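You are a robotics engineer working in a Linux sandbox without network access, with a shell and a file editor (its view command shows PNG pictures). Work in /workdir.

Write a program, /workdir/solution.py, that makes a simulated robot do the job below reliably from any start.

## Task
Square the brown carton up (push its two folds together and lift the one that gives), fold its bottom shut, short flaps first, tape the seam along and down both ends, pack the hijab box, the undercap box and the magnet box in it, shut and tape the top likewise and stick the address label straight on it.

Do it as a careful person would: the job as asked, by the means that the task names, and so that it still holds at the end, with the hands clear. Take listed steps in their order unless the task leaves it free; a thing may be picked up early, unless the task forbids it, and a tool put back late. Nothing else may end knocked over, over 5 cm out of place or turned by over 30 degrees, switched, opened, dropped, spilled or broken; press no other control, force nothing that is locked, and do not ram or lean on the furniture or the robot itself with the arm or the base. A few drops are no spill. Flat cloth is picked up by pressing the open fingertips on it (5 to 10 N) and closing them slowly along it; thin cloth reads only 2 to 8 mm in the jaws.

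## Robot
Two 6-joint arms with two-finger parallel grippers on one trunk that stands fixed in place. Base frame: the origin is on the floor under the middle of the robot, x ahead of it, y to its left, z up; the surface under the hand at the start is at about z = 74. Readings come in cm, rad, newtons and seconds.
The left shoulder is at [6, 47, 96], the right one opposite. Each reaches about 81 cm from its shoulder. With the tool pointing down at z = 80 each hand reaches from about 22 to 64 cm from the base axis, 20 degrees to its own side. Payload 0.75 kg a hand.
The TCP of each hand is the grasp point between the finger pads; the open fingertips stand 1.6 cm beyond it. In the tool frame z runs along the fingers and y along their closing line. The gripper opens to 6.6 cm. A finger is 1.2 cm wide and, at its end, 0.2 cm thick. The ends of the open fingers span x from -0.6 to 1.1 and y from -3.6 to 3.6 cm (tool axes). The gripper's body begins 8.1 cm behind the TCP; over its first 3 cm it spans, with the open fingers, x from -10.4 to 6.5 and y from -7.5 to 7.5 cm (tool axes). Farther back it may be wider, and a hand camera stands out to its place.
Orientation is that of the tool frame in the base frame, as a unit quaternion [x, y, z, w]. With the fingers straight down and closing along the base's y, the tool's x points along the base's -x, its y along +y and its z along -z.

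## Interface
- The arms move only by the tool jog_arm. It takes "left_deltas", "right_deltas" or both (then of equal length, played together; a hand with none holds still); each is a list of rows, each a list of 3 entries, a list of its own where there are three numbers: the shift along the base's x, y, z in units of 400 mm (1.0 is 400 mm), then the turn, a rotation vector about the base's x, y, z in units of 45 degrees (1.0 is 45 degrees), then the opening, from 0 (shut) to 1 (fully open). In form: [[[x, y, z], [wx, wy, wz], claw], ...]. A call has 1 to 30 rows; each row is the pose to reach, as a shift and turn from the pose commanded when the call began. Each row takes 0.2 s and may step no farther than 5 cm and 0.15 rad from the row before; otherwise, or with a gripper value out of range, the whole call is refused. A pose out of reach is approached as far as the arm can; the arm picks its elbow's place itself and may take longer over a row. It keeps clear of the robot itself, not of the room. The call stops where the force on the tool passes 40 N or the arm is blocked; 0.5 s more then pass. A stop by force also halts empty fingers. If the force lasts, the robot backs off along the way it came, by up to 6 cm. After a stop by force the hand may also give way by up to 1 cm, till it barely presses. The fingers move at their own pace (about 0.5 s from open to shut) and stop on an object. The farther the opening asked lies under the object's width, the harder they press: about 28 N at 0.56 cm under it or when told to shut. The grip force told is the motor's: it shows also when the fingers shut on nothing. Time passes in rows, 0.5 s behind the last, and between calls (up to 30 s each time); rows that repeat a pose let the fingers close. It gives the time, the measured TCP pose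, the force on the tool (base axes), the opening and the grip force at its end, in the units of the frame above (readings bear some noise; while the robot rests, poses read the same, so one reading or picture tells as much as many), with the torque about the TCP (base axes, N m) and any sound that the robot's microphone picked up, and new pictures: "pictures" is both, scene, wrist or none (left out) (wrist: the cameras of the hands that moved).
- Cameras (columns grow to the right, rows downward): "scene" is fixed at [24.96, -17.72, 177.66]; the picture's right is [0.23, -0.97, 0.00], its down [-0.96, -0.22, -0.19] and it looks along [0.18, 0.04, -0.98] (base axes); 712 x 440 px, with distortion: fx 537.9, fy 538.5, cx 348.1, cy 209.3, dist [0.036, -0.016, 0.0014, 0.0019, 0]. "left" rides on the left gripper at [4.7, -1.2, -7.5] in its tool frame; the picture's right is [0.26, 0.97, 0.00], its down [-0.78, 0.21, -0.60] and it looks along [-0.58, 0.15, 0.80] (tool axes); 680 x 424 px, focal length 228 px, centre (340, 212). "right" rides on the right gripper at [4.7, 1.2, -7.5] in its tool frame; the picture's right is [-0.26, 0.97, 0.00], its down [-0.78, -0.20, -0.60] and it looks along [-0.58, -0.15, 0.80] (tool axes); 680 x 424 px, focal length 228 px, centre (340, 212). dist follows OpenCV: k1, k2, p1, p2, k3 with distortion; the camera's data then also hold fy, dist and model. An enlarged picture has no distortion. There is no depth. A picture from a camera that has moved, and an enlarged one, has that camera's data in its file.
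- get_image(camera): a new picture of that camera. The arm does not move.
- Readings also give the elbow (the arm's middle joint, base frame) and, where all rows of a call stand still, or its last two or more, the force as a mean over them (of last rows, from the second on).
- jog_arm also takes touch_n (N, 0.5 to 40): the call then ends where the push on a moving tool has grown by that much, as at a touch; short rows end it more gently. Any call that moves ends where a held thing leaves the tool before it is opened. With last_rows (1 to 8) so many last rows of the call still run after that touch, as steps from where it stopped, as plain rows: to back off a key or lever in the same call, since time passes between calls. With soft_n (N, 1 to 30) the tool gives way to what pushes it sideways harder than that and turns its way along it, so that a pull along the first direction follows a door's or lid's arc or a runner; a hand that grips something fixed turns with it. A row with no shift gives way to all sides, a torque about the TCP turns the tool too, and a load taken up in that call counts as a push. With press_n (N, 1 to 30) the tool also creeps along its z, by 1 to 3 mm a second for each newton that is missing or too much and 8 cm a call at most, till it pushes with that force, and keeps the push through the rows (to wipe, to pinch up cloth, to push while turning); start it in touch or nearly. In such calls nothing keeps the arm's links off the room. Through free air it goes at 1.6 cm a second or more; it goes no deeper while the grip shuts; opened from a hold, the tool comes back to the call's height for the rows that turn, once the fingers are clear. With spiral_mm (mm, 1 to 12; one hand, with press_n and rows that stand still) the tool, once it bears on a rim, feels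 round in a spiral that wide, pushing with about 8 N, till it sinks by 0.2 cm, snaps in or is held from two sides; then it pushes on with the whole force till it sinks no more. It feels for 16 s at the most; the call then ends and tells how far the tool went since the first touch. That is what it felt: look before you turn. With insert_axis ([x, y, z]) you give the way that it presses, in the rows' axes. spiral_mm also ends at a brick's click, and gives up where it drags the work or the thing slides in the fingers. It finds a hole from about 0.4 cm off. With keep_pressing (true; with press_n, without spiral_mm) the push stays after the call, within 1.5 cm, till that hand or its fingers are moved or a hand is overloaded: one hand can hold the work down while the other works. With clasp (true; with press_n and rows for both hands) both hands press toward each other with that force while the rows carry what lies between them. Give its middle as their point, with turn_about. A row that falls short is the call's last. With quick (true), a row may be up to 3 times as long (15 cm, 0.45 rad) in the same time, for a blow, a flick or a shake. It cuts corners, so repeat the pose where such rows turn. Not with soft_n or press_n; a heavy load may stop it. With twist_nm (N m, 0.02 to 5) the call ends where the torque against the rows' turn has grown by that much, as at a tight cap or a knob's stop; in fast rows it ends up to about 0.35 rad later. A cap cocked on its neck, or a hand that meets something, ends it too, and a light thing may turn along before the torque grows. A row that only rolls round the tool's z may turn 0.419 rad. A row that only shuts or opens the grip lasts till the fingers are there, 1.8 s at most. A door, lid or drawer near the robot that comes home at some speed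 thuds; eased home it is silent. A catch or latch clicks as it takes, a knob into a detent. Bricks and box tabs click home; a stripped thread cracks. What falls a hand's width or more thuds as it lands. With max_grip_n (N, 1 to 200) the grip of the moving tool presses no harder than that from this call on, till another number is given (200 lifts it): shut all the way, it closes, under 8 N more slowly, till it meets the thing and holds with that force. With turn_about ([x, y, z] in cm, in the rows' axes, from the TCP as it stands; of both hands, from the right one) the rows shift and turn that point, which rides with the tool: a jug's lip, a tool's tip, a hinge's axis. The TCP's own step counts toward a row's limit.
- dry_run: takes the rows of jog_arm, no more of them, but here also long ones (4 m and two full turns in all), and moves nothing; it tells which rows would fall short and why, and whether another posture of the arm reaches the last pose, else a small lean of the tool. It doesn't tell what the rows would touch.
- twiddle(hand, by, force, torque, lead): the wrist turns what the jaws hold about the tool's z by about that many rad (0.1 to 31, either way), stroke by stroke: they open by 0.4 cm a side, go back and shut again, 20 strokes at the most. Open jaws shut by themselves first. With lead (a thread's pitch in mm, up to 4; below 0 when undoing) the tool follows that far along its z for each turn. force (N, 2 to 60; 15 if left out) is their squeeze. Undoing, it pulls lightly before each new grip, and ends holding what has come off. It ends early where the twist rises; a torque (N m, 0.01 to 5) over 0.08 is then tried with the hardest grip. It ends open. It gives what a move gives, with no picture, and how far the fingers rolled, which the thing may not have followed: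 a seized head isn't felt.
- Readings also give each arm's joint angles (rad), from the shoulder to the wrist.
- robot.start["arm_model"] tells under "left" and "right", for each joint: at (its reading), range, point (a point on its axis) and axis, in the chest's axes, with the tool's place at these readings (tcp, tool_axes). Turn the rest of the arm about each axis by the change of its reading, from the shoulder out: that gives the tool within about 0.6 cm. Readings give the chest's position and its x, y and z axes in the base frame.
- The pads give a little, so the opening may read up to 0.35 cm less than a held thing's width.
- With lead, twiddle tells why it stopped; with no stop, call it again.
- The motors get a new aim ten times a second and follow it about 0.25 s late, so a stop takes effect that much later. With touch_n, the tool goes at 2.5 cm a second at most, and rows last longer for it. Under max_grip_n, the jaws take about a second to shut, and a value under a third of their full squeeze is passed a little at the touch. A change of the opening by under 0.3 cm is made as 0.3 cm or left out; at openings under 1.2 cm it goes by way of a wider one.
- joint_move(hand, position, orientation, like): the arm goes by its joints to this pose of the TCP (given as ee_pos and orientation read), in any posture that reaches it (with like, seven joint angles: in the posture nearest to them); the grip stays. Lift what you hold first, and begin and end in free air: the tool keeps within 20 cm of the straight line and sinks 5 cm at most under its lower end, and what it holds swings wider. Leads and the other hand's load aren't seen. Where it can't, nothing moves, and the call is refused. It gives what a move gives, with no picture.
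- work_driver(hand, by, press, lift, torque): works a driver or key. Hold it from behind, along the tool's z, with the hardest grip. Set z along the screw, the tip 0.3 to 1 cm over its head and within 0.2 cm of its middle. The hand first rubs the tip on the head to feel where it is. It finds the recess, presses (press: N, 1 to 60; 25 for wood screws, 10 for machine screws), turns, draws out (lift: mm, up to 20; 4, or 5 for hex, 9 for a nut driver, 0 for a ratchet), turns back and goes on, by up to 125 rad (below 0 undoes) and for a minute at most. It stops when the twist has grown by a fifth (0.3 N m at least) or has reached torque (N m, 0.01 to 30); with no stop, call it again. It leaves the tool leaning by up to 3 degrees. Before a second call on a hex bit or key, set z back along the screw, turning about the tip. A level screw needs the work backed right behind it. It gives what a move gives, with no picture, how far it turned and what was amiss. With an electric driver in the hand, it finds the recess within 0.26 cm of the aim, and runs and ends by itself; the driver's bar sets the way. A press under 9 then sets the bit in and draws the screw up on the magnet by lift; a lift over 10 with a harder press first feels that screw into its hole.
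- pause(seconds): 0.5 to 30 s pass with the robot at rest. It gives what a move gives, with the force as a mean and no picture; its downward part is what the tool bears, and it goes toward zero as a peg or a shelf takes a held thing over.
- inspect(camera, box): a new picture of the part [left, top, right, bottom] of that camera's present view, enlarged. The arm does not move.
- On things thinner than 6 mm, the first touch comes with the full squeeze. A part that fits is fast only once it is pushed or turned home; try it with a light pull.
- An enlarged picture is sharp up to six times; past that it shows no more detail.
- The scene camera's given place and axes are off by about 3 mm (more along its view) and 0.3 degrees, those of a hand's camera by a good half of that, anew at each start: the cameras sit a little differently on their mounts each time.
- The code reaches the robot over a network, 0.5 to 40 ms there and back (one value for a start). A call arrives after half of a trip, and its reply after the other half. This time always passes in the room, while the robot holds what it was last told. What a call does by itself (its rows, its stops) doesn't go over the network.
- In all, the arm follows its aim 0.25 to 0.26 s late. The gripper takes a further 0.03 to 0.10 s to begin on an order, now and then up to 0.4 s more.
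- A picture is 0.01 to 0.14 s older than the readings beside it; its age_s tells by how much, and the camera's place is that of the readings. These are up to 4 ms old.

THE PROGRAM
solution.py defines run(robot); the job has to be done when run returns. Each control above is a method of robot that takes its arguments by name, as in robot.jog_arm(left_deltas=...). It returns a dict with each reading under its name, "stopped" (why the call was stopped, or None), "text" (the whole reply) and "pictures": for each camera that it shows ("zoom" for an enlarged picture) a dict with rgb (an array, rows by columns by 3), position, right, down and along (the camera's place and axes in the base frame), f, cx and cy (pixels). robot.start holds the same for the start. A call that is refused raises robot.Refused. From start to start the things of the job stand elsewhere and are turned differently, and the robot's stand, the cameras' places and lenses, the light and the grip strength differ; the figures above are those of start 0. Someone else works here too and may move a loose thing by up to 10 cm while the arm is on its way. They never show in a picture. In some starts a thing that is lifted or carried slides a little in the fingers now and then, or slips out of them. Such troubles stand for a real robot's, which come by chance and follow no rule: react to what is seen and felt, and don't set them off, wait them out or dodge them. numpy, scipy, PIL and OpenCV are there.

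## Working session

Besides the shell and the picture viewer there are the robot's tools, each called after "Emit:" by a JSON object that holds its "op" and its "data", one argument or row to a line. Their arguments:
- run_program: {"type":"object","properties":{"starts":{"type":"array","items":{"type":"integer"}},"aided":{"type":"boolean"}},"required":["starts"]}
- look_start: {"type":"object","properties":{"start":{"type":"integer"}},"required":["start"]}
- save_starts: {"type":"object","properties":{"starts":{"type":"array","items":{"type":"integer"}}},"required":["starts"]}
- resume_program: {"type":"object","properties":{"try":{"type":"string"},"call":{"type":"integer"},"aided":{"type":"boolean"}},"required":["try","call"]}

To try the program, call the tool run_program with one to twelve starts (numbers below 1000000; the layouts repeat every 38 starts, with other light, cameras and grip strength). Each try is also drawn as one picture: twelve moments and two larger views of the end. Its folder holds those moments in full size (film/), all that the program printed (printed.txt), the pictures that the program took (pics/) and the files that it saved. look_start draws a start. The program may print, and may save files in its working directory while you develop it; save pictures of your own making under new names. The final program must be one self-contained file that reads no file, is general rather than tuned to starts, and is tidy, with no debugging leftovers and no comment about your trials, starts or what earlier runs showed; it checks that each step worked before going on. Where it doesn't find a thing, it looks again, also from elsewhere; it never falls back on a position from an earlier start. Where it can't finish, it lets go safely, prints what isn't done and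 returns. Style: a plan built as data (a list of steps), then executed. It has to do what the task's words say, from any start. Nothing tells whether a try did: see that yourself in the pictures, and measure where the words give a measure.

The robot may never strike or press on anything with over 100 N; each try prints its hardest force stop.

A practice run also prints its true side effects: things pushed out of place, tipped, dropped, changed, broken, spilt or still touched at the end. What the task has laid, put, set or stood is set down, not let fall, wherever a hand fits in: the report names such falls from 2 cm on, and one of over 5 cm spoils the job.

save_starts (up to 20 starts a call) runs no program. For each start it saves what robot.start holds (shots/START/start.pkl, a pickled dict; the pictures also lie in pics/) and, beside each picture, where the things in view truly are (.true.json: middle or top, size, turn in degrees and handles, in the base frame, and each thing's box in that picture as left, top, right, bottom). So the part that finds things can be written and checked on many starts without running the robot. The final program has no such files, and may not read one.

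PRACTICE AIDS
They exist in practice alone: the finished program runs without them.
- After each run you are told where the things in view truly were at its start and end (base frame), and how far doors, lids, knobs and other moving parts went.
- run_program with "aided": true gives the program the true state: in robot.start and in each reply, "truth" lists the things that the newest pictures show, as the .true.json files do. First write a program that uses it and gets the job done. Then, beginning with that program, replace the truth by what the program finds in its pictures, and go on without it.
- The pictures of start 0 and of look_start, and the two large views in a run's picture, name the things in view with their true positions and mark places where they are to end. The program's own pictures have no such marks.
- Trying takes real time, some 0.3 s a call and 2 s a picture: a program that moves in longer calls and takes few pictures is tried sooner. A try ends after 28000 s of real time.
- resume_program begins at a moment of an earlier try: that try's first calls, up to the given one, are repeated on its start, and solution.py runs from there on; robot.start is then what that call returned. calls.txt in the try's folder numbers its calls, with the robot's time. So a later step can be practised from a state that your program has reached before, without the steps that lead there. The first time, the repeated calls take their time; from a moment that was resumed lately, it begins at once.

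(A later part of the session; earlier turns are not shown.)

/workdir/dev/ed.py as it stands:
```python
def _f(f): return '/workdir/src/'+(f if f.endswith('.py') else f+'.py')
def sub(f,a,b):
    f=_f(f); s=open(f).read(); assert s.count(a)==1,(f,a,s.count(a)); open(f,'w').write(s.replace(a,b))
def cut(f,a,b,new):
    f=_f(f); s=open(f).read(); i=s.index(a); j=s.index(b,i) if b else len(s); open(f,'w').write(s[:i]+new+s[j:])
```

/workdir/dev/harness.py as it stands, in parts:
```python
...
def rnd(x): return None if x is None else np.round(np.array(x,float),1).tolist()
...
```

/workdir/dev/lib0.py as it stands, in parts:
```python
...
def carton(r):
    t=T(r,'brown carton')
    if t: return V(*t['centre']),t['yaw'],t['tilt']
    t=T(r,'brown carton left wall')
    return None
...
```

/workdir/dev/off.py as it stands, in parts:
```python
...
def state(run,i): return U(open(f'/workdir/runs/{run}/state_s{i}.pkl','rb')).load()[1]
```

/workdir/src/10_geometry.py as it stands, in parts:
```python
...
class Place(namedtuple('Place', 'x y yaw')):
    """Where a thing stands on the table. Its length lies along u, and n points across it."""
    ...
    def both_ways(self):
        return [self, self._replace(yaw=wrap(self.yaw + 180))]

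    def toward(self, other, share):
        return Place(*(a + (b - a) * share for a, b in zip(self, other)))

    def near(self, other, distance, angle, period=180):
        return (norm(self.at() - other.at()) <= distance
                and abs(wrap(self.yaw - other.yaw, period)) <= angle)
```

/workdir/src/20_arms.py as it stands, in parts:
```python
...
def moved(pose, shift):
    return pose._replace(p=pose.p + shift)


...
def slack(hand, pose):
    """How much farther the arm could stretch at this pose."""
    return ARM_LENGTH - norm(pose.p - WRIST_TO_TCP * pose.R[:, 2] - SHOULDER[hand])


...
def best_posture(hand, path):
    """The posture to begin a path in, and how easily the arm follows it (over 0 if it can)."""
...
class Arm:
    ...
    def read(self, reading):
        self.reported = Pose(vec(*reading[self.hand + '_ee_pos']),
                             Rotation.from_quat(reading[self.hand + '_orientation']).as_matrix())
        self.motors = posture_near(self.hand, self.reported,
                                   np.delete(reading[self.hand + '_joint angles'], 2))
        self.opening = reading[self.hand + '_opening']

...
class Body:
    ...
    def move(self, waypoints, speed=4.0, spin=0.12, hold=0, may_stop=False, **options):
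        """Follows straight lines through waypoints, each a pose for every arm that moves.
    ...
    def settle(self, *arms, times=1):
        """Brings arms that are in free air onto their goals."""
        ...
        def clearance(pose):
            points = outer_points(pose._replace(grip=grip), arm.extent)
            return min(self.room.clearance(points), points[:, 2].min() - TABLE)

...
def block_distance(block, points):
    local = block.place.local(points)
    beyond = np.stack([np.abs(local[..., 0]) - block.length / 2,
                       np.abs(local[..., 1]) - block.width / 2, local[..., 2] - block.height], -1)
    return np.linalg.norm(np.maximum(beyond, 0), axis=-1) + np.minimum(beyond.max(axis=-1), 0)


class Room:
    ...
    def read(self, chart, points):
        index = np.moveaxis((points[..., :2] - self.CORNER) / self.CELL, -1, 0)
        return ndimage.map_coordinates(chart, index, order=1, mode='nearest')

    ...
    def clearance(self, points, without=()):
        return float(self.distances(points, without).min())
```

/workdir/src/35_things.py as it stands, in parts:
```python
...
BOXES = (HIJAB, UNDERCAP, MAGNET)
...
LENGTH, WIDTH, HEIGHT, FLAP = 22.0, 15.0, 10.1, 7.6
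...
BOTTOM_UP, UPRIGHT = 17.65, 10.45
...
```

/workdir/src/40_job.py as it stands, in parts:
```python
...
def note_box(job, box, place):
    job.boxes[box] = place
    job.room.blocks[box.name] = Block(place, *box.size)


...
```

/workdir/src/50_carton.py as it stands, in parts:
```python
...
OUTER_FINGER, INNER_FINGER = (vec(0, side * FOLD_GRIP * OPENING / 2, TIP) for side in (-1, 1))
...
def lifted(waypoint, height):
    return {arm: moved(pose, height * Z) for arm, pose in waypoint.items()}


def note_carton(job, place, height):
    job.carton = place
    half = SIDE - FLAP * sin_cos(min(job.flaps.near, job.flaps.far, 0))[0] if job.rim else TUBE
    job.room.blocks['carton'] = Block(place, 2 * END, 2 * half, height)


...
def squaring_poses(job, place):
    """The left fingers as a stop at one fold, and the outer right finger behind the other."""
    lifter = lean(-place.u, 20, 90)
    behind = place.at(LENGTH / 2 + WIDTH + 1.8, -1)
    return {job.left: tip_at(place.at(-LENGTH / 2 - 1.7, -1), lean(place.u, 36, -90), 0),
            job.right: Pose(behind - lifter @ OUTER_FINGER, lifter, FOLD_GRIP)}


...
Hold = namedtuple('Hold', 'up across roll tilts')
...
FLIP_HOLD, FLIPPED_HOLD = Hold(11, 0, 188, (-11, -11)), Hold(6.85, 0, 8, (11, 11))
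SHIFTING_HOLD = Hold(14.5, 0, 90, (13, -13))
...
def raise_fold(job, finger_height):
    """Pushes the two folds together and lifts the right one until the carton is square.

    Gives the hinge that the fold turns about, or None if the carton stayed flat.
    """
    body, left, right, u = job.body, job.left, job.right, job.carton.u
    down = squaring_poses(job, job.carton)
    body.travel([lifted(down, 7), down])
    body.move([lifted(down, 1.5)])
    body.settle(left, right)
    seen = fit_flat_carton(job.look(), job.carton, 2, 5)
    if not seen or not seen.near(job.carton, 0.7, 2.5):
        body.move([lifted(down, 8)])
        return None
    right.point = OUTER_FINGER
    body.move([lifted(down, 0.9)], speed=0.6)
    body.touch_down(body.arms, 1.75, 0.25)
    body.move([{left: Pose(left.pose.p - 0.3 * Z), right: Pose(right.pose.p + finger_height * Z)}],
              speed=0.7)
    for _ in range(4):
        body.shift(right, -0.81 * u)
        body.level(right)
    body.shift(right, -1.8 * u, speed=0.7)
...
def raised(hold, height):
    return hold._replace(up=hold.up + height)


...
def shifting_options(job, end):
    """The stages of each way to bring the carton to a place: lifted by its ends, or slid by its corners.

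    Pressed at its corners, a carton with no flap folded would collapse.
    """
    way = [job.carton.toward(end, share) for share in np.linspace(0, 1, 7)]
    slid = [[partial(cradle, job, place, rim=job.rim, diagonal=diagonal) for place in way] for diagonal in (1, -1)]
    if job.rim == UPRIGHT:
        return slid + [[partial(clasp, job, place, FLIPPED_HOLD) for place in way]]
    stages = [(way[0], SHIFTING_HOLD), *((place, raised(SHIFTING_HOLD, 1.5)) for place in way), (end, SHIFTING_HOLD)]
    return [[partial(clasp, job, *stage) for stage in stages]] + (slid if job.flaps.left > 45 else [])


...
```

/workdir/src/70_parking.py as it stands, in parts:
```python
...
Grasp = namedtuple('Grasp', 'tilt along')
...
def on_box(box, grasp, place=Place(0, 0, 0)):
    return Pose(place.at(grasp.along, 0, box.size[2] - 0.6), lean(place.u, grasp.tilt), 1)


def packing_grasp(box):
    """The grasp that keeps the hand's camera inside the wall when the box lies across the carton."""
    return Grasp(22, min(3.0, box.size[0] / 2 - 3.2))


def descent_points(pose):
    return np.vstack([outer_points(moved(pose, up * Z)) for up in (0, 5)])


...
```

```bash
cd /workdir; cat src/40_job.py; cat dev/off.py; cat dev/r6.py
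```

```text
# --------------------------------------------------------------------------------------------
# Looking around
# --------------------------------------------------------------------------------------------

WORK_AREA = grid((30, 62), (-58, 32), TABLE + 3, 4).reshape(-1, 3)


def shadow(hand, pose, eye, points):
    """The share of the points that an arm at this pose hides from the eye."""
    _, _, joints = chain(hand, postures(hand, pose)[0])
    parts = [(a + (b - a) * share, 5.5) for a, b in ((joints[1], joints[2]), (joints[2], joints[3]))
             for share in (0.25, 0.5, 0.75, 1)]
    parts += [(pose.p - back * pose.R[:, 2], radius) for back, radius in ((2, 5), (10, 10))]
    rays = (points - eye) / np.linalg.norm(points - eye, axis=1, keepdims=True)
    return np.any([np.linalg.norm(np.cross(rays, centre - eye), axis=1) < radius
                   for centre, radius in parts], axis=0).mean()


def rest_pose(hand, eye, points):
    """A high pose near the shoulder from which the arm hides the least of the points."""
    def pose(swing, out):
        way = heading(MIRROR[hand] * swing)
        return tip_at(SHOULDER[hand] + out * way + 9 * Z, lean(way, 0))

    options = [(swing, 25) for swing in (25, 10, -10, -35, -60, -85, 55, 85)] + [(-40, 45)]
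    return pose(*min(options, key=lambda option: shadow(hand, pose(*option), eye, points)
                     + abs(option[0] - 25) / 5000 + option[1] / 500))


def camera_pose(hand, eye, target, top):
    """The pose that puts a hand's camera at eye, looking at target, its fingers toward top."""
    side = MIRROR[hand]
    right, along = unit((-0.26 * side, 0.97, 0)), unit((-0.58, -0.15 * side, 0.8))
    sight = unit(target - eye)
    across = unit(np.cross(top, sight))
    R = (np.column_stack([across, np.cross(sight, across), sight])
         @ np.array([right, np.cross(along, right), along]))
    R = matrix(rotvec(R))
    return Pose(eye - R @ (4.7, 1.2 * side, -7.5), R)


def fingertip_offset(view, pose):
    """How far the tip of the shut fingers is seen from where the readings put it, or None."""
    tip, (x, _, z) = pose.p + TIP * pose.R[:, 2], pose.R.T
    sight = unit(tip - view.eye)
    ahead = unit(z - (z @ sight) * sight)
    aside = np.cross(sight, ahead)
    patch = grid((-4.5, 3), (-3.5, 3.5), 0, 0.05)
    grey = np.maximum(view.robot(), view.likeness(GREY))
    grey = view.sample(grey, tip + patch[..., :1] * ahead + patch[..., 1:2] * aside) > 0.5
    labels, _ = ndimage.label(ndimage.binary_opening(grey, np.ones((5, 5))))
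    finger = patch[np.isin(labels, labels[0][labels[0] > 0])]
    if not len(finger) or finger[:, 0].max() > 2.5:
        return None
    end = finger[:, 0].max()
    last = finger[finger[:, 0] > end - 1.0]
    if np.ptp(last[:, 1]) > 2.6:
        return None
    return (end + 0.3 - 0.6 * abs(x @ ahead)) * ahead + last[:, 1].mean() * aside


class Job:
    """The robot, and what it knows about the things on the table."""

    def __init__(self, robot):
        self.robot, self.room = robot, Room()
        self.body = Body(robot, self.room)
        self.left, self.right = self.body.arms
        self.camera_error = (ZERO, ZERO)
        self.scene = View(robot.start['pictures']['scene'])
        self.found_in = self.carton_view = None
        self.carton = self.gun = self.label = self.rim = self.flaps = None
        self.squaring = self.standing = self.flipping = self.held = self.gun_hold = self.gun_home = None
        self.boxes = {}

    def look(self):
        self.scene = View(self.robot.get_image(camera='scene')['pictures']['scene'], *self.camera_error)
        return self.scene

    def zoom(self, point, radius):
        """An enlarged scene picture round a point."""
        size = self.scene.size
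        half = np.minimum(radius * self.scene.scale(point) * size / size[1], size / 2)
        middle = np.clip(self.scene.project(point), half, size - half)
        box = np.r_[middle - half, middle + half].round().astype(int).tolist()
        picture = self.robot.inspect(camera='scene', box=box)['pictures']['zoom']
        return View(picture, *self.camera_error, self.scene.balance)

    def wrist_view(self, arm):
        picture = self.robot.get_image(camera=arm.hand)['pictures'][arm.hand]
        twist, eye = arm.pose.R @ arm.reported.R.T, vec(*picture['position'])
        return View(picture, arm.pose.p + twist @ (eye - arm.reported.p) - eye, rotvec(twist))

    def stand_clear(self, points=WORK_AREA, arms=None):
        """Takes the arms out of the scene camera's sight of the points."""
        rests = {arm: rest_pose(arm.hand, self.scene.eye, points) for arm in arms or self.body.arms}
        rests = {arm: pose for arm, pose in rests.items() if norm(pose.p - arm.goal.p) > 0.5}
        if rests:
            self.body.travel([rests])

    def views(self, point, radius, wide=False):
        """Ever new views of a part of the table: from the scene camera, then from a hand."""
        self.stand_clear(point + grid((-radius, radius), (-radius, radius), 0, 3).reshape(-1, 3))
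        if not wide:
            yield self.zoom(point, 1.2 * radius)
        yield self.look()
        arm = self.left if point[1] > -3 else self.right
        for swing in (0, 50, -50):
            way = heading(bearing(point - SHOULDER[arm.hand]) + swing)
            poses = [camera_pose(arm.hand, point - back * way + 27 * Z, point + 6 * way, Z)
                     for back in (6, 12, 18, 24)]
            poses = [pose._replace(grip=1) for pose in poses
                     if best_posture(arm.hand, [pose])[1] > 0
                     and self.room.clearance(outer_points(pose._replace(grip=1))) > 3]
            if poses and not len(arm.extent):
                self.body.reach(arm, poses[0])
                self.body.go(arm, Pose())
                yield self.wrist_view(arm)

    def find(self, name, finder, point, radius, wide=False):
        for view in self.views(point, radius, wide):
            found = finder(view)
            if found:
                self.found_in = view
                return found
        raise Trouble(f'the {name} is not to be seen')


class Calibration:
    """A Kalman filter for the offsets of the arms' joints and the error of the scene camera."""

    JOINTS = {'left': slice(0, 6), 'right': slice(6, 12)}
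    SHIFT, TWIST = slice(12, 15), slice(15, 18)

    def __init__(self):
        self.state = np.zeros(18)
        joints = np.radians([2, 1.5, 2, 4.5, 3, 2])
        self.spread = np.diag(np.r_[joints, joints, [0.35] * 3, [0.005] * 3] ** 2)
        # With the fingers straight down, the readings place the tool well.
        for hand, out in itertools.product(self.JOINTS, (25, 50)):
            q = postures(hand, Pose(SHOULDER[hand] + vec(out, 0, -18), lean(X, 0)))[0]
            rows = np.zeros((3, 18))
            rows[:, self.JOINTS[hand]] = jacobian(hand, q)[:3]
            self.update(rows / 0.35, np.zeros(3))

    def rows(self, hand, q, eye):
        """How the fingertip's place in the picture depends on the state, in units of its noise."""
        pose = chain(hand, q)[0]
        sight = pose.p + TIP * pose.R[:, 2] - eye
        rows = np.zeros((3, 18))
        rows[:, self.JOINTS[hand]] = jacobian(hand, q, TIP * Z)[:3]
        rows[:, self.SHIFT], rows[:, self.TWIST] = -np.eye(3), np.cross(sight, np.eye(3)).T
        return (np.eye(3) - np.outer(unit(sight), unit(sight))) @ rows / 0.15

    def surprise(self, rows):
        return rows @ self.spread @ rows.T + np.eye(len(rows))

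    def update(self, rows, error):
        """Takes in a measurement, unless it is too far from what was expected."""
        weight = np.linalg.inv(self.surprise(rows))
        if error @ weight @ error > 25:
            return False
        gain = self.spread @ rows.T @ weight
        self.state, self.spread = self.state + gain @ error, self.spread - gain @ rows @ self.spread
        return True


def showing_poses(job, arm):
    """Poses that show the shut fingers to the scene camera against something that is not grey."""
    scene, options = job.scene, []
    grey = np.maximum(scene.robot(), scene.likeness(GREY))
    around = grid((-2.8, 2.8), (-2.8, 2.8), 0, 0.4).reshape(-1, 3) @ scene.axes
    tips = [vec(x, y, TABLE + up) for x in (34, 41, 48) for y in range(-35, 26, 6) for up in (11, 16, 25)]
    tips = [tip for tip in tips if scene.sample(grey, tip + around, outside=1.0).mean() < 0.02]
    for tip, swing, tilt in itertools.product(tips, (-55, -25, 0, 25, 55), (45, 68)):
        pose = tip_at(tip, lean(heading(bearing(tip - SHOULDER[arm.hand]) + swing), tilt), 0)
        q, points = postures(arm.hand, pose)[0], outer_points(pose)
        if (slack(arm.hand, pose) > 5 and abs(unit(tip - scene.eye) @ pose.R[:, 2]) < 0.5
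                and q[WRIST_BEND] > 0.3 and best_posture(arm.hand, [pose])[1] > 0.1
                and points[:, 0].max() < 56 and points[:, 2].min() > TABLE + 10.5):
            options.append((pose, q))
    return options


def calibrate(job):
    """Shows the fingertips to the scene camera to learn how far the readings are off."""
    calibration = Calibration()
    for arm in job.body.arms:
        job.stand_clear()
        options, sightings = showing_poses(job, arm), 0
        for _ in range(min(9, len(options))):
            gains = [np.linalg.det(calibration.surprise(calibration.rows(arm.hand, q, job.scene.eye)))
                     for _, q in options]
            pose, _ = options.pop(int(np.argmax(gains)))
            job.body.reach(arm, pose)
            job.body.go(arm, Pose())
            view = job.zoom(pose.p, 8)
            offset = fingertip_offset(view, arm.pose)
            if offset is not None:
                sightings += calibration.update(calibration.rows(arm.hand, arm.joints, view.eye),
                                                offset / 0.15)
            for each in job.body.arms:
                each.offsets = calibration.state[calibration.JOINTS[each.hand]]
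            job.camera_error = calibration.state[calibration.SHIFT], calibration.state[calibration.TWIST]
            if sightings == 5:
                break
        if sightings < 2:
            raise Trouble(f'the scene camera does not show the {arm.hand} fingertips')


def find_flat_carton(job):
    guess = job.carton or Place(43, -16, -100)
    job.carton = job.find('flat carton', lambda view: fit_flat_carton(view, guess, 18, 50),
                          vec(43, -20, TABLE), 22, wide=True)
    job.room.blocks['carton'] = Block(job.carton.shifted(WIDTH / 2), LENGTH + WIDTH, 2 * TUBE, 1.3)


def note_box(job, box, place):
    job.boxes[box] = place
    job.room.blocks[box.name] = Block(place, *box.size)


def find_box(job, box):
    if box in job.boxes:
        point, radius = job.boxes[box].at(), 16
    else:
        point, radius = vec(45, 15, TABLE), 22
    place = job.find(box.name, lambda view: spot_box(view, box), point, radius, wide=True)
    closer = fit_box(job.zoom(place.at(up=2), 9), box, place, 2, 90)
    note_box(job, box, closer[0] if closer else place)


def find_boxes(job):
    for box in job.boxes:
        find_box(job, box)


def find_gun(job):
    guess = job.gun or Place(50, -50, 5)
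    job.gun = job.find('tape gun', lambda view: fit_gun(view, guess, 16, 32) or spot_gun(view),
                       guess.at(), 18, wide=True)
    note_gun(job)


def note_gun(job):
    job.room.blocks['gun'] = Block(job.gun.shifted(6.5, -0.5), 19, 12.5, 5.8)
    job.room.blocks['gun handle'] = Block(job.gun.shifted(-8.8, -1.8), 13.5, 3.2, 4.2)


def find_label(job):
    point = job.label.at() if job.label else vec(60, 18, TABLE)
    job.label = job.find('address label', spot_label, point + FEEDER_HEIGHT * Z, 16, wide=True)
    job.room.blocks['feeder'] = Block(job.label.shifted(2.6), 12, 12, FEEDER_HEIGHT)
    job.room.blocks['label'] = Block(job.label, *LABEL_SIZE, FEEDER_HEIGHT)


def chart_table(job):
    """Finds the table's near edge, and what else stands on it."""
    job.stand_clear()
    view, room = job.look(), job.room
    room.blocks = {name: block for name, block in room.blocks.items() if name not in Room.UNSEEN}
    cells = room.cells()
    wood = view.sample(view.likeness(WOOD), cells) > 0.5
    lanes = wood[:, (cells[0, :, 1] > -50) & (cells[0, :, 1] < 25)]
    step = ndimage.correlate1d(lanes.mean(axis=1), [-1, -1, -1, 1, 1, 1])[:50]
    room.edge = float(cells[np.argmax(step), 0, 0])
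    known = np.any([hidden(block.place.local(cells), block.place.local(view.eye),
                           cuboid((block.length + 1.2, block.width + 1.2, block.height + 0.2)))
                    for block in room.blocks.values()], axis=0)
    seen = (view.sample(view.robot(), cells, outside=1.0) < 0.3) & (cells[..., 0] > room.edge + 1)
    bare = view.sample(view.likeness(BARE_TABLE), cells) > 0.5
    clutter = ndimage.binary_closing(~bare, iterations=2) & seen & ~known
    clutter = ndimage.binary_opening(ndimage.binary_fill_holes(clutter), np.ones((3, 3)))
    clutter &= (cells[..., 1] > job.gun.y - 4) | (cells[..., 0] > job.gun.x + 20)
    # The foot of a shiny thing mirrors the table, so only its upper part shows.
    behind = cells + (cells - view.eye) * 2 / (view.eye[2] - TABLE)
    clutter |= room.read(clutter.astype(float), behind) > 0.4
    free = ndimage.binary_closing(bare | known, iterations=1) & (cells[..., 0] > room.edge) & ~clutter
    sheets = ndimage.binary_closing(view.sample(view.likeness(WHITE), cells) > 0.5, iterations=3)
    room.chart(clutter, ndimage.binary_opening(sheets & clutter, iterations=6), free)


def survey(job):
    job.stand_clear()
    job.look()
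    calibrate(job)
    find_flat_carton(job)
    find_gun(job)
    find_label(job)
    for box in BOXES:
        find_box(job, box)
    chart_table(job)
    job.squaring = squaring_place(job)
import sys,glob,pickle,time,numpy as np,cv2
src='\n\n'.join(open(f).read() for f in sorted(glob.glob('/workdir/src/[0-9]*.py'))); log=lambda *a:None; rnd=lambda x:np.round(np.array(x,float),1).tolist(); exec(src)
class U(pickle.Unpickler):
    def persistent_load(s,n): return globals().get(n) or type(n,(),{})
def state(run,i): return U(open(f'/workdir/runs/{run}/state_s{i}.pkl','rb')).load()[1]
import os
def run(robot):
    run_,idx,*more=open('/workdir/dev/which.txt').read().split(); idx=int(idx)
    job=load_job(robot,run_,f's{idx}'); trace_roller(job,True)
    for a in job.body.arms: a.__dict__.setdefault('told_exactly',False)
    if not more: PLAN[idx]=PLAN[idx]._replace(tries=1)
    go_on(job,idx,int(more[0]) if more else idx+1)
```

```bash
cd /workdir; cd dev; python - <<'E'
from ed import *
sub('50_carton','''    if not seen or not seen.near(job.carton, 0.7, 2.5):
        body.move([lifted(down, 8)])
        return None
    right.point''','''    if not seen or not seen.near(job.carton, 1.8, 4):
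        body.move([lifted(down, 8)])
        return None
    if not seen.near(job.carton, 0.7, 2.5):
        job.carton = job.carton.toward(seen, 0.6)
        down = squaring_poses(job, job.carton)
        body.move([lifted(down, 1.5)], speed=1)
        body.settle(left, right)
    u, right.point''')
sub('50_carton',"    u, right.point = OUTER_FINGER","    u, right.point = job.carton.u, OUTER_FINGER")
sub('50_carton',"    body, left, right, u = job.body, job.left, job.right, job.carton.u\n    down = squaring","    body, left, right = job.body, job.left, job.right\n    down = squaring")
sub('50_carton','''    if job.rim == UPRIGHT:
        return slid + [[partial(clasp, job, place, FLIPPED_HOLD) for place in way]]
    stages = [(way[0], SHIFTING_HOLD), *((place, raised(SHIFTING_HOLD, 1.5)) for place in way), (end, SHIFTING_HOLD)]
    return [[partial(clasp, job, *stage) for stage in stages]] + (slid if job.flaps.left > 45 else [])
''','''    steep = [partial(clasp, job, place, Hold(job.rim - 3.5, 0, 0, (40, 40))) for place in way]
    if job.rim == UPRIGHT:
        return slid + [[partial(clasp, job, place, FLIPPED_HOLD) for place in way], steep]
    stages = [(way[0], SHIFTING_HOLD), *((place, raised(SHIFTING_HOLD, 1.5)) for place in way), (end, SHIFTING_HOLD)]
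    return [[partial(clasp, job, *stage) for stage in stages], *(slid if job.flaps.left > 45 else []), steep]
''')
E
cd ..; cat src/20_arms.py | sed -n 150,479p
```

```text
    @property
    def joints(self):
        return self.motors + self.offsets

    @property
    def pose(self):
        return chain(self.hand, self.joints)[0]

    def restart(self, grip):
        """Takes the measured pose as the commanded one, which is roughly so after a stop."""
        self.told, self.goal = self.reported, self.pose._replace(grip=grip, push=ZERO)
        self.q, self.drag, self.told_exactly = self.joints, np.zeros(6), False

    def relax(self):
        """Forgets the corrections that were made to the commands."""
        self.bias, self.trim = SAG, np.zeros(6)

    def _holding_torque(self, q):
        return self.weight * jacobian(self.hand, q, self.centre)[2]

    def aim(self, goal):
        """The command that brings the soft arm to a goal and makes it push there."""
        q = posture_near(self.hand, goal, self.q)
        self.drag = np.clip(self.drag + (q - self.q) / 0.003, -1, 1)
        self.q, self.goal = q, goal
        torque = goal.push @ jacobian(self.hand, q, self.point)[:3] + self._holding_torque(q)
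        lead = DRAG * (1 + self.weight / 12) * self.drag + self.bias + torque / STIFFNESS
        motors = chain(self.hand, q - self.offsets)[0]
        lead = self.trim + jacobian(self.hand, q - self.offsets) @ lead
        return within_reach(self.hand, Pose(motors.p + lead[:3], matrix(lead[3:]) @ motors.R, goal.grip), 2)

    def at(self, place, R, grip=None, push=None):
        """The pose that puts the working point at a place."""
        return Pose(place - R @ self.point, R, grip, push)

    def place(self):
        """Where the working point is."""
        return self.pose.p + self.pose.R @ self.point

    def lag(self):
        """How far the working point is short of its goal."""
        return self.goal.p + self.goal.R @ self.point - self.place()

    def correct(self):
        """Takes up what the arm falls short by in free air."""
        shift = np.clip(self.goal.p - self.pose.p, -1.5, 1.5)
        twist = np.clip(rotvec(self.goal.R @ self.pose.R.T), -0.06, 0.06)
        self.trim = self.trim + 0.8 * np.r_[shift, twist]

    def force(self, free=None):
        """The force on the working point, from how far the joints yield.

        free is a direction in which the force is known to be small.
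        """
        q, told = self.joints, posture_near(self.hand, self.told, self.motors)
        yielded = self.motors - told + SAG + DRAG * self.drag
        torque = (STIFFNESS * yielded + self._holding_torque(q)) / TORQUE_NOISE
        lever = jacobian(self.hand, q, self.point)[:3].T / TORQUE_NOISE[:, None]
        if free is not None:
            lever, torque = np.vstack([lever, free / 1.5]), np.r_[torque, 0]
        return np.linalg.lstsq(lever, torque, rcond=None)[0]

    def give(self, direction):
        """How far the working point yields to one newton."""
        lever = direction @ jacobian(self.hand, self.q, self.point)[:3]
        return float((lever ** 2 / STIFFNESS).sum())


def hand_points(grip):
    """Points on the outside of a hand (tool axes): fingers, rail, camera, bracket and wrist."""
    half = grip * OPENING / 2
    points = [(x * (0.6 + 0.34 * back), y * min(half + 0.2 + 0.5 * back, 6.5), TIP - back)
              for back in (0, 1.2, 2.5, 4, 6.5) for x in (-1, 0, 1) for y in (-1, 1)]
    points += [(x, y, z) for x in (-2, 2) for y in (-7.5, -4, 0, 4, 7.5) for z in (-8.1, -11.1)]
    points += [(x, y, z) for x in (-10.4, -7) for y in (-2.2, 0, 2.2) for z in (-8.1, -10, -12)]
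    points += [(6.5, y, z) for y in (-2.5, 0, 2.5) for z in (-6.8, -9.5)]
    points += [(x, y, z) for x in (-3.5, 3.5) for y in (-3.5, 3.5) for z in (-15, -19, -23)]
    return np.array(points, float)


def outer_points(pose, extent=np.zeros((0, 3))):
    return pose.p + np.vstack([hand_points(pose.grip), extent]) @ pose.R.T


def sweep(hand, start, end, lift):
    """Poses along a straight line of the joints, with the arm raised in between."""
    shares = np.linspace(0, 1, 8 + math.ceil(np.abs(end - start).sum() / 0.02))[:, None]
    line = start + shares * (end - start)
    line[:, 1:3] += lift * np.clip(5 * np.minimum(shares, 1 - shares), 0, 1) * (RAISED - line[:, 1:3])
    poses = [chain(hand, q)[0] for q in line]
    kept = poses[:1]
    for pose, following in zip(poses[1:], poses[2:]):
        if steps_between(kept[-1], following, 4.4, 0.135) > 1:
            kept.append(pose)
    return kept[1:] + poses[-1:]


class Body:
    """Both arms, moved together."""

    def __init__(self, robot, room):
        self.robot, self.room = robot, room
        self.left, self.right = self.arms = Arm('left', robot.start), Arm('right', robot.start)
        self.heard = ''

    def _take(self, reading):
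        self.heard += ''.join(line for line in reading['text'].splitlines() if line.startswith('heard'))
        for arm in self.arms:
            arm.read(reading)

    def _jog(self, commands, goals, options):
        """Plays the commands for these goals. Gives the goals to go on with, and why they stopped."""
        rows = {arm.hand + '_deltas': [[((c.p - arm.told.p) / 40).tolist(),
                                        (rotvec(c.R @ arm.told.R.T) / (math.pi / 4)).tolist(),
                                        float(np.clip(c.grip, 0, 1))] for c in path]
                for arm, path in commands.items()}
        reading = self.robot.jog_arm(**rows, **options)
        self._take(reading)
        for arm, path in commands.items():
            arm.told = path[-1]
        if reading['stopped']:
            for arm in self.arms:
                arm.restart(arm.goal.grip)
            lost = re.search(r'row (\d+) \((\w+) hand\): the held thing left', reading['stopped'])
            if lost and not len(getattr(self, lost[2]).extent):
                # The open fingers have only come off something that they touched.
                return goals[int(lost[1]) - 1:], None
            return [], reading['stopped']
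        short = re.search(r'out of reach.*?row (\d+)(?:.*?short by ([\d.]+) cm and ([\d.]+) rad)?', reading['text'])
        if not short:
            return [], None
        for arm, goal in goals[int(short[1]) - 1].items():
            arm.told, arm.told_exactly = arm.aim(goal._replace(p=arm.pose.p, R=arm.pose.R)), False
        slight = short[2] and float(short[2]) < 1 and float(short[3]) < 0.08
        return goals[int(short[1]):], None if slight else 'a pose was out of reach'

    def move(self, waypoints, speed=4.0, spin=0.12, hold=0, may_stop=False, **options):
        """Follows straight lines through waypoints, each a pose for every arm that moves.

        speed and spin are cm and rad to a row. Tells whether the arms got to the end.
        """
        arms = list(waypoints[0])
        last, goals = {arm: arm.goal for arm in arms}, []
        for waypoint in waypoints:
            full = {arm: Pose(*(old if new is None else new
                                for old, new in zip(last[arm], waypoint[arm]))) for arm in arms}
            count = max(max(steps_between(last[arm], full[arm], speed, spin),
                            math.ceil(norm(full[arm].push - last[arm].push) / 2.5)) for arm in arms)
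            goals += [{arm: blend(last[arm], full[arm], (i + 1) / count) for arm in arms}
                      for i in range(count)]
            last = full
        goals += [last] * hold
        self.heard = ''
        while goals:
            commands, rows = {arm: [arm.told] for arm in arms}, []
            while goals and len(rows) < 25 and all(
                    norm(rotvec(goals[0][arm].R @ arm.told.R.T)) < 2.7 for arm in arms):
                aims = {arm: arm.aim(goal) for arm, goal in goals[0].items()}
                count = max(steps_between(commands[arm][-1], aims[arm], 4.9, 0.148) for arm in arms)
                rows += [goals.pop(0)] * count
                for arm, path in commands.items():
                    path += [blend(path[-1], aims[arm], (i + 1) / count) for i in range(count)]
            left_over, why = self._jog({arm: path[1:] for arm, path in commands.items()}, rows, options)
            if why and may_stop:
                return False
            if why:
                raise Trouble(f'the arm stopped ({why})')
            goals = left_over + goals
        return True

    def go(self, arm, *poses, **options):
        return self.move([{arm: pose} for pose in poses], **options)

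    def shift(self, arm, by, **options):
        return self.go(arm, Pose(arm.goal.p + by), **options)

    def wait(self, seconds):
        self._take(self.robot.pause(seconds=seconds))

    def settle(self, *arms, times=1):
        """Brings arms that are in free air onto their goals."""
        for _ in range(times):
            for arm in arms:
                arm.correct()
            self.move([{arm: Pose() for arm in arms}])
        for arm in arms:
            arm.correct()

    def touch_down(self, arms, depth, step):
        """Lowers the hands step by step, each until it bears on something."""
        for _ in range(round(depth / step)):
            free = [arm for arm in arms if arm.lag()[2] > -0.38]
            if free:
                self.move([{arm: Pose(arm.goal.p - step * Z) for arm in free}])

    def level(self, arm, tolerance=0.06):
        """Works the arm through its friction to just the height of its goal."""
        for _ in range(8):
            short = arm.goal.p[2] - arm.pose.p[2]
            if abs(short) < tolerance:
                return
            change = np.r_[np.linalg.solve(jacobian(arm.hand, arm.q)[:3, :3], short * Z), ZERO]
            reverses = (change * arm.drag < 0) & (np.abs(change) > 0.001)
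            arm.drag = np.where(reverses, np.sign(change) / 2, arm.drag)
            arm.bias = arm.bias + change
            self.go(arm, Pose())

    def set_joints(self, arm, motors):
        """Commands the joints themselves, after which the commanded pose is known exactly."""
        pose = chain(arm.hand, motors)[0]
        reading = self.robot.joint_move(hand=arm.hand, position=pose.p.tolist(),
                                        orientation=Rotation.from_matrix(pose.R).as_quat().tolist(),
                                        like=np.insert(motors, 2, 0).tolist())
        self._take(reading)
        arm.restart(arm.goal.grip)
        if reading['stopped']:
            raise Trouble(f"the arm stopped ({reading['stopped']})")
        arm.told, arm.told_exactly = pose, True

    def flip_wrist(self, arm):
        """Bends a nearly straight wrist over to its other side, which jogging cannot do."""
        motors = arm.q - arm.offsets
        motors[WRIST_BEND] *= -1
        self.set_joints(arm, motors)

    def _route(self, arm, end, grip):
        """The lowest sweep to a posture that keeps the hand and its load clear of the room."""
        def clearance(pose):
            points = outer_points(pose._replace(grip=grip), arm.extent)
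            return min(self.room.clearance(points), points[:, 2].min() - TABLE)

        wanted = np.clip(0.8 * min(clearance(arm.goal), clearance(chain(arm.hand, end)[0])), 1, 3)
        routes = []
        for lift in (0, 0.15, 0.3, 0.5, 0.8):
            poses = sweep(arm.hand, arm.q, end, lift)
            lacking = sum(max(0.0, wanted - clearance(pose)) for pose in poses)
            routes.append((lacking + lift, poses))
            if not lacking:
                break
        return [pose._replace(grip=grip, push=ZERO) for pose in min(routes, key=lambda r: r[0])[1]]

    def _sweep(self, ends, grips):
        routes = {arm: self._route(arm, end, grips[arm]) for arm, end in ends.items()}
        for arm in ends:
            arm.relax()
        self.move([{arm: route[min(i, len(route) - 1)] for arm, route in routes.items()}
                   for i in range(max(map(len, routes.values())))], speed=4.5, spin=0.14)

    def travel(self, waypoints):
        """Swings the arms through free air to the first waypoint, in postures that suit them all."""
        ends, grips, folded = {}, {}, {}
        for arm, first in waypoints[0].items():
            ends[arm], ease = best_posture(arm.hand, [waypoint[arm] for waypoint in waypoints])
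            if ease < -0.2:
                raise Trouble(f'the {arm.hand} arm cannot reach that')
            grips[arm] = arm.goal.grip if first.grip is None else first.grip
            bend = arm.q[WRIST_BEND]
            if bend * ends[arm][WRIST_BEND] < 0:
                rolls = ends[arm] if bend > 0 else arm.q
                folded[arm] = np.r_[FOLDED, rolls[3], 0.3 * np.sign(bend), rolls[5]]
        if folded:
            self._sweep(folded, grips)
        for arm in folded:
            self.flip_wrist(arm)
        self._sweep(ends, grips)
        for arm, end in ends.items():
            if np.abs(arm.joints - end).max() > 0.5:
                raise Trouble(f'the {arm.hand} arm took another posture')
            if not arm.told_exactly:
                goal = arm.goal
                self.set_joints(arm, arm.motors + SAG)
                self.go(arm, goal)
            arm.correct()

    def reach(self, arm, *poses):
        self.travel([{arm: pose} for pose in poses])


Block = namedtuple('Block', 'place length width height')


def block_distance(block, points):
    local = block.place.local(points)
    beyond = np.stack([np.abs(local[..., 0]) - block.length / 2,
                       np.abs(local[..., 1]) - block.width / 2, local[..., 2] - block.height], -1)
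    return np.linalg.norm(np.maximum(beyond, 0), axis=-1) + np.minimum(beyond.max(axis=-1), 0)


class Room:
    """What stands in the hands' way: known things as blocks, and other clutter as maps."""

    CORNER, CELLS, CELL = vec(15, -85), (150, 300), 0.5
    LOW, TALL = 4.5, 30.0
    UNSEEN = {'unseen near': Block(Place(55, 0, 0), 60, 180, 9.5),
              'unseen far': Block(Place(75, 0, 0), 28, 180, TALL)}

    def __init__(self):
        self.blocks = {'platform': Block(Place(0, 0, 0), 42, 140, 10.5), **self.UNSEEN}
        self.edge = 25.0
        self.clutter, self.free = {}, np.zeros(self.CELLS)

    def cells(self):
        index = np.moveaxis(np.indices(self.CELLS), 0, -1)
        return np.dstack([self.CORNER + self.CELL * index, np.full(self.CELLS, TABLE)])

    def chart(self, low, tall, free):
        """Takes the cells that hold low or tall clutter, and those that are free."""
        self.clutter = {height: self.CELL * np.maximum(ndimage.distance_transform_edt(~mask) - 0.8, 0)
                        for height, mask in ((self.LOW, low), (self.TALL, tall)) if mask.any()}
        self.free = self.CELL * ndimage.distance_transform_edt(free)

    def read(self, chart, points):
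        index = np.moveaxis((points[..., :2] - self.CORNER) / self.CELL, -1, 0)
        return ndimage.map_coordinates(chart, index, order=1, mode='nearest')

    def elbow_room(self, points):
        """How far points lie inside the free part of the table."""
        return self.read(self.free, points)

    def distances(self, points, without=()):
        """How far points are from everything on the table but the things named."""
        found = [np.hypot(self.read(chart, points), np.maximum(points[..., 2] - TABLE - height, 0))
                 for height, chart in self.clutter.items()]
        found += [block_distance(block, points) for name, block in self.blocks.items()
                  if name not in without]
        return np.min(found, axis=0)

    def clearance(self, points, without=()):
        return float(self.distances(points, without).min())
```

```bash
cd /workdir; ./lg 185_start15 170 | tail -40; grep -n '>>' runs/185_start33/printed.txt runs/185_start30/printed.txt | head -20
```

```text
   stand ([38.4 -15.7 -45.7] (90 90 90 90 0)) TRUE [38 -16.1 -45] {fbf: 90 lbf: 90 rbf: 91 bbf: 90 lw: 89 ftf: 1 rw: 89 bw: 91} (86.6 90)
   tape ######################################## ........................................
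   tape end #################### .................... ############
   tape end #################### .................... ############
>> 7 see that the tape gun is back call 481 t=884
>> 8 see that the boxes are out of the way call 483 t=888
   find_boxes h [51.3 9.8 177] T ([51.6 9.7 75.9] -3) u [48.2 18.1 60.9] T ([48.3 18.3 75.7] -119) m [51.7 26.7 152.3] T ([51.4 26.3 75.3] 150)
>> 9 turn the carton over call 498 t=906
   stand ([38.4 -15.7 -44.7] (90 90 90 90 0)) TRUE [38 -16.1 -45] {fbf: 90 lbf: 90 rbf: 91 bbf: 90 lw: 89 ftf: 1 rw: 89 bw: 91} (86.6 90)
   confirm [0 -0.2 0] 1 0.57 0.58
   squeeze 4 missing 2 F [0 1.8 -1.9] [1.7 -1.7 -1.3] lag [-0.2 -0.2] give 0.15 0.32
   squeeze 6.2 missing -0.7 F [-0.6 4.5 0.2] [2.1 -4.4 -0.2] lag [-0.3 -0.2] give 0.15 0.32
   stand ([41.2 -9.5 -71.3] (90 90 90 90 0)) TRUE [40.6 -10.1 -71] {fbf: 90 rbf: 91 lbf: 90} (86.6 90)
   confirm [-0.1 0.2 0] 1 0.4 0.4
   squeeze 7 missing 0.2 F [-0.4 2.9 -1] [2.9 -6.5 -0.1] lag [0.1 0.2] give 0.08 0.35
   stand ([42.1 -9.6 -73.7] (0 0 0 0 0)) TRUE [41.9 -9.6 -74] {btf: 1 bw: 91 rw: 89} (79.2 90)
>> 10 spread the long top flaps call 525 t=962
   stand ([42.1 -9.5 -73.5] (0 0 0 0 0)) TRUE [41.9 -9.6 -74] {btf: 1 bw: 91 rw: 89} (79.2 90)
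   confirm [0.2 -0.2 0] 1 0.3 0.29
   squeeze 4 missing 0.6 F [1.8 3.1 0.7] [1 -2.7 -2.8] lag [-0.3 0] give 0.59 0.18
   stand ([37.5 -3.8 -49.1] (0 0 0 0 0)) TRUE [37.1 -4 -50] {btf: 1 bw: 91 rw: 89} (79.2 90)
   confirm [-0.1 -0 0] 1 0.42 0.42
   stand ([34.7 -6.4 -47.2] (-36 0 -30 -12 0)) TRUE [34.7 -6.2 -48] {btf: -40 bw: 91 rw: 89 bbf: 90} (79.2 90)
>> 11 pack the hijab box call 556 t=1030
   stand ([34.8 -6.2 -47.2] (-42 0 -42 0 0)) TRUE [34.7 -6.2 -48] {ltf: 0 ftf: -43} (79.2 90)
   confirm [-0.1 -0.6 0] 1 0.34 0.33
   squeeze 4 missing 0.9 F [1 -0 -2.7] [1.2 -4.3 -0.1] lag [-0 0] give 0.17 0.26
   stand ([37 -4 -48.9] (-42 0 -42 6 0)) TRUE [36.9 -3.9 -50] {btf: -39 bw: 91 rw: 89} (79.2 90)
   find_boxes h [51.3 9.8 175.9] T ([51.6 9.7 75.9] -3) u [48.2 18.2 61.3] T ([48.3 18.3 75.7] -119) m [51.3 26 150.4] T ([51.4 26.3 75.3] 150)
XX call 593 Trouble(there is no room for the boxes beside the carton) choose_parking:2661 < g:3019 < make_room:2683 < pack:2730
   stand ([37 -4 -48.8] (-42 0 -42 6 0)) TRUE [36.9 -3.9 -50] {btf: -39 bw: 91 rw: 89} (79.2 90)
   find_boxes h [51.3 9.7 175.4] T ([51.6 9.7 75.9] -3) u [48.2 18.2 61.1] T ([48.3 18.3 75.7] -119) m [51.3 26 151.2] T ([51.4 26.3 75.3] 150)
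XX call 621 Trouble(there is no room for the boxes beside the carton) choose_parking:2661 < g:3019 < make_room:2683 < pack:2730
   stand ([37 -4 -48.9] (-42 0 -42 6 0)) TRUE [36.9 -3.9 -50] {btf: -39 bw: 91 rw: 89} (79.2 90)
   find_boxes h [51.2 9.9 175.8] T ([51.6 9.7 75.9] -3) u [48.2 18.2 60.9] T ([48.3 18.3 75.7] -119) m [51.3 26 150.8] T ([51.4 26.3 75.3] 150)
XX call 649 Trouble(there is no room for the boxes beside the carton) choose_parking:2661 < g:3019 < make_room:2683 < pack:2730
   stand ([37 -3.9 -48.7] (-42 0 -42 6 0)) TRUE [36.9 -3.9 -50] {btf: -39 bw: 91 rw: 89} (79.2 90)
   find_boxes h [51.3 9.9 175.6] T ([51.6 9.7 75.9] -3) u [48.2 18.2 61.2] T ([48.3 18.3 75.7] -119) m [51.2 25.9 151.1] T ([51.4 26.3 75.3] 150)
XX call 677 Trouble(there is no room for the boxes beside the carton) choose_parking:2661 < g:3019 < make_room:2683 < pack:2730
END [pack the hijab box] 1192.7
```

```bash
cd /workdir; cat > dev/t49.py <<'E'
exec(open('/workdir/dev/off.py').read())
job=state('185_start15',11)
job.flaps=job.flaps._replace(far=-42,near=-42)
box=BOXES[0]
for c in (Place(37,-4,-49),Place(36,-5,-49),Place(34.7,-6.2,-48)):
  note_carton(job,c,UPRIGHT+FLAP)
  note_box(job,box,Place(51.3,9.8,176))
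  print(c, job.room.blocks['carton'])
  for g in (packing_grasp(box),Grasp(15,3),Grasp(22,1.5),Grasp(28,3),Grasp(22,4)):
    for way in job.boxes[box].both_ways():
        pose=on_box(box,g,way); pts=descent_points(pose)
        print(g,rnd(way),'slack',round(slack('left',pose),1),{n:round(float(block_distance(b,pts).min()),1) for n,b in job.room.blocks.items() if n!=box.name and block_distance(b,pts).min()<3}, 'all',round(job.room.clearance(pts,[box.name]),1), round(best_posture('left',[moved(pose,6*Z),pose])[1],2))
print(BOXES)
E
python dev/t49.py; sed -n 1,60p src/35_things.py; tail -30 runs/185_start33/printed.txt | cut -c1-200; ls runs/185_start33 | head -30
```

```text
Place(x=37, y=-4, yaw=-49) Block(place=Place(x=37, y=-4, yaw=-49), length=22.6, width=25.570785216654645, height=18.049999999999997)
Grasp(tilt=22, along=3.0) [51.3, 9.8, 176.0] slack -1.7 {'carton': -1.3, 'feeder': 1.9, 'label': 2.3, 'undercap box': -0.7} all -1.3 -0.55
Grasp(tilt=22, along=3.0) [51.3, 9.8, -4.0] slack 5.6 {'carton': -0.4, 'feeder': 2.1, 'label': 0.9, 'undercap box': 2.6} all -0.4 0.18
Grasp(tilt=15, along=3) [51.3, 9.8, 176.0] slack 0.2 {'carton': -2.2, 'feeder': 2.3, 'label': 2.8, 'undercap box': -0.7} all -2.2 -0.37
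Grasp(tilt=15, along=3) [51.3, 9.8, -4.0] slack 3.7 {'carton': 0.5, 'feeder': 1.9, 'label': 0.9, 'undercap box': 2.9} all 0.5 -0.01
Grasp(tilt=22, along=1.5) [51.3, 9.8, 176.0] slack -3.0 {'carton': -0.2, 'feeder': 1.9, 'label': 0.8, 'undercap box': 0.2} all -0.2 -0.68
Grasp(tilt=22, along=1.5) [51.3, 9.8, -4.0] slack 6.7 {'carton': -1.4, 'label': 1.6, 'undercap box': 1.6} all -1.4 0.23
Grasp(tilt=28, along=3) [51.3, 9.8, 176.0] slack -3.3 {'carton': -0.4, 'feeder': 1.9, 'label': 2.0, 'undercap box': -0.6} all -0.6 -0.7
Grasp(tilt=28, along=3) [51.3, 9.8, -4.0] slack 7.0 {'carton': -1.1, 'feeder': 2.1, 'label': 0.9, 'undercap box': 2.3} all -1.1 0.23
Grasp(tilt=22, along=4) [51.3, 9.8, 176.0] slack -0.9 {'carton': -2.0, 'feeder': 2.5, 'undercap box': -0.7} all -2.0 -0.47
Grasp(tilt=22, along=4) [51.3, 9.8, -4.0] slack 4.8 {'carton': 0.3, 'feeder': 1.2, 'label': 1.0} all 0.3 0.1
Place(x=36, y=-5, yaw=-49) Block(place=Place(x=36, y=-5, yaw=-49), length=22.6, width=25.570785216654645, height=18.049999999999997)
Grasp(tilt=22, along=3.0) [51.3, 9.8, 176.0] slack -1.7 {'carton': 0.1, 'feeder': 1.9, 'label': 2.3, 'undercap box': -0.7} all -0.7 -0.55
Grasp(tilt=22, along=3.0) [51.3, 9.8, -4.0] slack 5.6 {'carton': 1.0, 'feeder': 2.1, 'label': 0.9, 'undercap box': 2.6} all 0.9 0.18
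Grasp(tilt=15, along=3) [51.3, 9.8, 176.0] slack 0.2 {'carton': -0.8, 'feeder': 2.3, 'label': 2.8, 'undercap box': -0.7} all -0.8 -0.37
Grasp(tilt=15, along=3) [51.3, 9.8, -4.0] slack 3.7 {'carton': 1.9, 'feeder': 1.9, 'label': 0.9, 'undercap box': 2.9} all 0.9 -0.01
Grasp(tilt=22, along=1.5) [51.3, 9.8, 176.0] slack -3.0 {'carton': 1.2, 'feeder': 1.9, 'label': 0.8, 'undercap box': 0.2} all 0.2 -0.68
Grasp(tilt=22, along=1.5) [51.3, 9.8, -4.0] slack 6.7 {'carton': -0.0, 'label': 1.6, 'undercap box': 1.6} all -0.0 0.23
Grasp(tilt=28, along=3) [51.3, 9.8, 176.0] slack -3.3 {'carton': 1.0, 'feeder': 1.9, 'label': 2.0, 'undercap box': -0.6} all -0.6 -0.7
Grasp(tilt=28, along=3) [51.3, 9.8, -4.0] slack 7.0 {'carton': 0.3, 'feeder': 2.1, 'label': 0.9, 'undercap box': 2.3} all 0.3 0.23
Grasp(tilt=22, along=4) [51.3, 9.8, 176.0] slack -0.9 {'carton': -0.6, 'feeder': 2.5, 'undercap box': -0.7} all -0.7 -0.47
Grasp(tilt=22, along=4) [51.3, 9.8, -4.0] slack 4.8 {'carton': 1.7, 'feeder': 1.2, 'label': 1.0} all 1.0 0.1
Place(x=34.7, y=-6.2, yaw=-48) Block(place=Place(x=34.7, y=-6.2, yaw=-48), length=22.6, width=25.570785216654645, height=18.049999999999997)
Grasp(tilt=22, along=3.0) [51.3, 9.8, 176.0] slack -1.7 {'carton': 2.0, 'feeder': 1.9, 'label': 2.3, 'undercap box': -0.7} all -0.7 -0.55
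Grasp(tilt=22, along=3.0) [51.3, 9.8, -4.0] slack 5.6 {'carton': 2.8, 'feeder': 2.1, 'label': 0.9, 'undercap box': 2.6} all 0.9 0.18
Grasp(tilt=15, along=3) [51.3, 9.8, 176.0] slack 0.2 {'carton': 1.1, 'feeder': 2.3, 'label': 2.8, 'undercap box': -0.7} all -0.7 -0.37
Grasp(tilt=15, along=3) [51.3, 9.8, -4.0] slack 3.7 {'feeder': 1.9, 'label': 0.9, 'undercap box': 2.9} all 0.9 -0.01
Grasp(tilt=22, along=1.5) [51.3, 9.8, 176.0] slack -3.0 {'feeder': 1.9, 'label': 0.8, 'undercap box': 0.2} all 0.2 -0.68
Grasp(tilt=22, along=1.5) [51.3, 9.8, -4.0] slack 6.7 {'carton': 1.7, 'label': 1.6, 'undercap box': 1.6} all 1.6 0.23
Grasp(tilt=28, along=3) [51.3, 9.8, 176.0] slack -3.3 {'carton': 2.9, 'feeder': 1.9, 'label': 2.0, 'undercap box': -0.6} all -0.6 -0.7
Grasp(tilt=28, along=3) [51.3, 9.8, -4.0] slack 7.0 {'carton': 1.5, 'feeder': 2.1, 'label': 0.9, 'undercap box': 2.3} all 0.9 0.23
Grasp(tilt=22, along=4) [51.3, 9.8, 176.0] slack -0.9 {'carton': 1.3, 'feeder': 2.5, 'undercap box': -0.7} all -0.7 -0.47
Grasp(tilt=22, along=4) [51.3, 9.8, -4.0] slack 4.8 {'feeder': 1.2, 'label': 1.0} all 1.0 0.1
(Box(name='hijab box', size=(13.5, 5.5, 3.8), colour=Colour(hue=0, spread=27, depth=(0.11, 0.7), light=(-1.2, 1.0), pale=True)), Box(name='undercap box', size=(10.0, 5.0, 3.4), colour=Colour(hue=-118, spread=35, depth=(0.09, 0.7), light=(-1.0, 0.8), pale=False)), Box(name='magnet box', size=(6.5, 4.5, 2.6), colour=Colour(hue=122, spread=35, depth=(0.15, 1.0), light=(-1.0, 0.8), pale=False)))
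# --------------------------------------------------------------------------------------------
# The things of the job
# --------------------------------------------------------------------------------------------

Box = namedtuple('Box', 'name size colour')
HIJAB = Box('hijab box', (13.5, 5.5, 3.8), PINK)
UNDERCAP = Box('undercap box', (10.0, 5.0, 3.4), GREEN)
MAGNET = Box('magnet box', (6.5, 4.5, 2.6), BLUE)
BOXES = (HIJAB, UNDERCAP, MAGNET)

LABEL_SIZE = (11.4, 7.6)
FEEDER_HEIGHT = 7.5

# The carton's place is the middle of the wall that it lies on, or else of its footprint.
LENGTH, WIDTH, HEIGHT, FLAP = 22.0, 15.0, 10.1, 7.6
END, SIDE = 11.3, 7.7
TUBE = HEIGHT / 2 + FLAP
BANDS = ((-TUBE, -HEIGHT / 2), (-HEIGHT / 2, HEIGHT / 2), (HEIGHT / 2, TUBE))

# The height of the long flaps' hinges as the carton stands on its open top flaps or on its bottom.
BOTTOM_UP, UPRIGHT = 17.65, 10.45

# How far each upper flap is folded in from upright, and how far the walls are out of square.
Flaps = namedtuple('Flaps', 'near right far left shear', defaults=(0,))
OPEN, AJAR, SHUT = Flaps(0, 0, 0, 0), Flaps(50, 85, 50, 85), Flaps(90, 90, 90, 90)

# The tape gun lies on its side, its length along u.
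GUN_MIDDLE = 2.9
GUN_ROLL = vec(3.9, 0.7, 0)
GUN_ROLLER = vec(14.2, -5.0, GUN_MIDDLE)


def flat_carton():
    folds = (-LENGTH / 2, WIDTH - LENGTH / 2, LENGTH / 2 + WIDTH)
    return [slab(along, across, 0.9 + 0.2 * (along[0] > 0))
            for along in zip(folds, folds[1:]) for across in BANDS]


def lying_carton(angle):
    """The carton on a long wall, with its short walls raised by that angle."""
    sin, cos = sin_cos(angle)
    side = (WIDTH + 0.2) * vec(cos, 0, sin)
    left, right = vec(0.1 - END, 0, 0.2), vec(END - 0.1, 0, 0.2)
    folds = (left, right, right + side, left + side, left)
    return [plate(a + low * Y, b + low * Y, (high - low) * Y)
            for a, b in zip(folds, folds[1:]) for low, high in BANDS]


def standing_carton(rim, flaps):
    sin, cos = sin_cos(flaps.shear)
    hinges = slab((-END, END), (-SIDE, SIDE), rim) @ np.array([X, vec(sin, cos, 0), Z])
    faces = sides(hinges, HEIGHT)
    if rim == BOTTOM_UP:
        faces += sides(hinges - HEIGHT * Z, FLAP)
    if flaps == SHUT:
        return faces + [hinges]
    for a, b, angle, drop in zip(hinges, np.roll(hinges, -1, axis=0), flaps, (0, 0.35, 0, 0.35)):
        (sin, cos), slot = sin_cos(angle), 0.5 * unit(b - a)
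        if not drop or min(flaps.near, flaps.far) < 80:
            reach = FLAP * (sin * np.cross(Z, unit(b - a)) + cos * Z)
Trying to fold the short bottom flaps: the arm stopped (a pose was out of reach).
Trying to fold the short bottom flaps: the arm stopped (stopped in row 5 (left hand): the force on the tool passed its limit at 42 N (the readings are from after the stop) (hand on the robot's body); 
Trying to fold the short bottom flaps: the arm stopped (stopped in row 5 (left hand): the force on the tool passed its limit at 43 N (the readings are from after the stop) (hand on the robot's body); 
Trying to fold the short bottom flaps: the arm stopped (stopped in row 5 (left hand): the force on the tool passed its limit at 42 N (the readings are from after the stop) (hand on the robot's body); 
UNDONE fold the short bottom flaps
calls.txt
film
film.png
log.txt
pics
printed.txt
solution.py
state_s0.pkl
state_s1.pkl
state_s2.pkl
state_s3.pkl
state_s4.pkl
views
```

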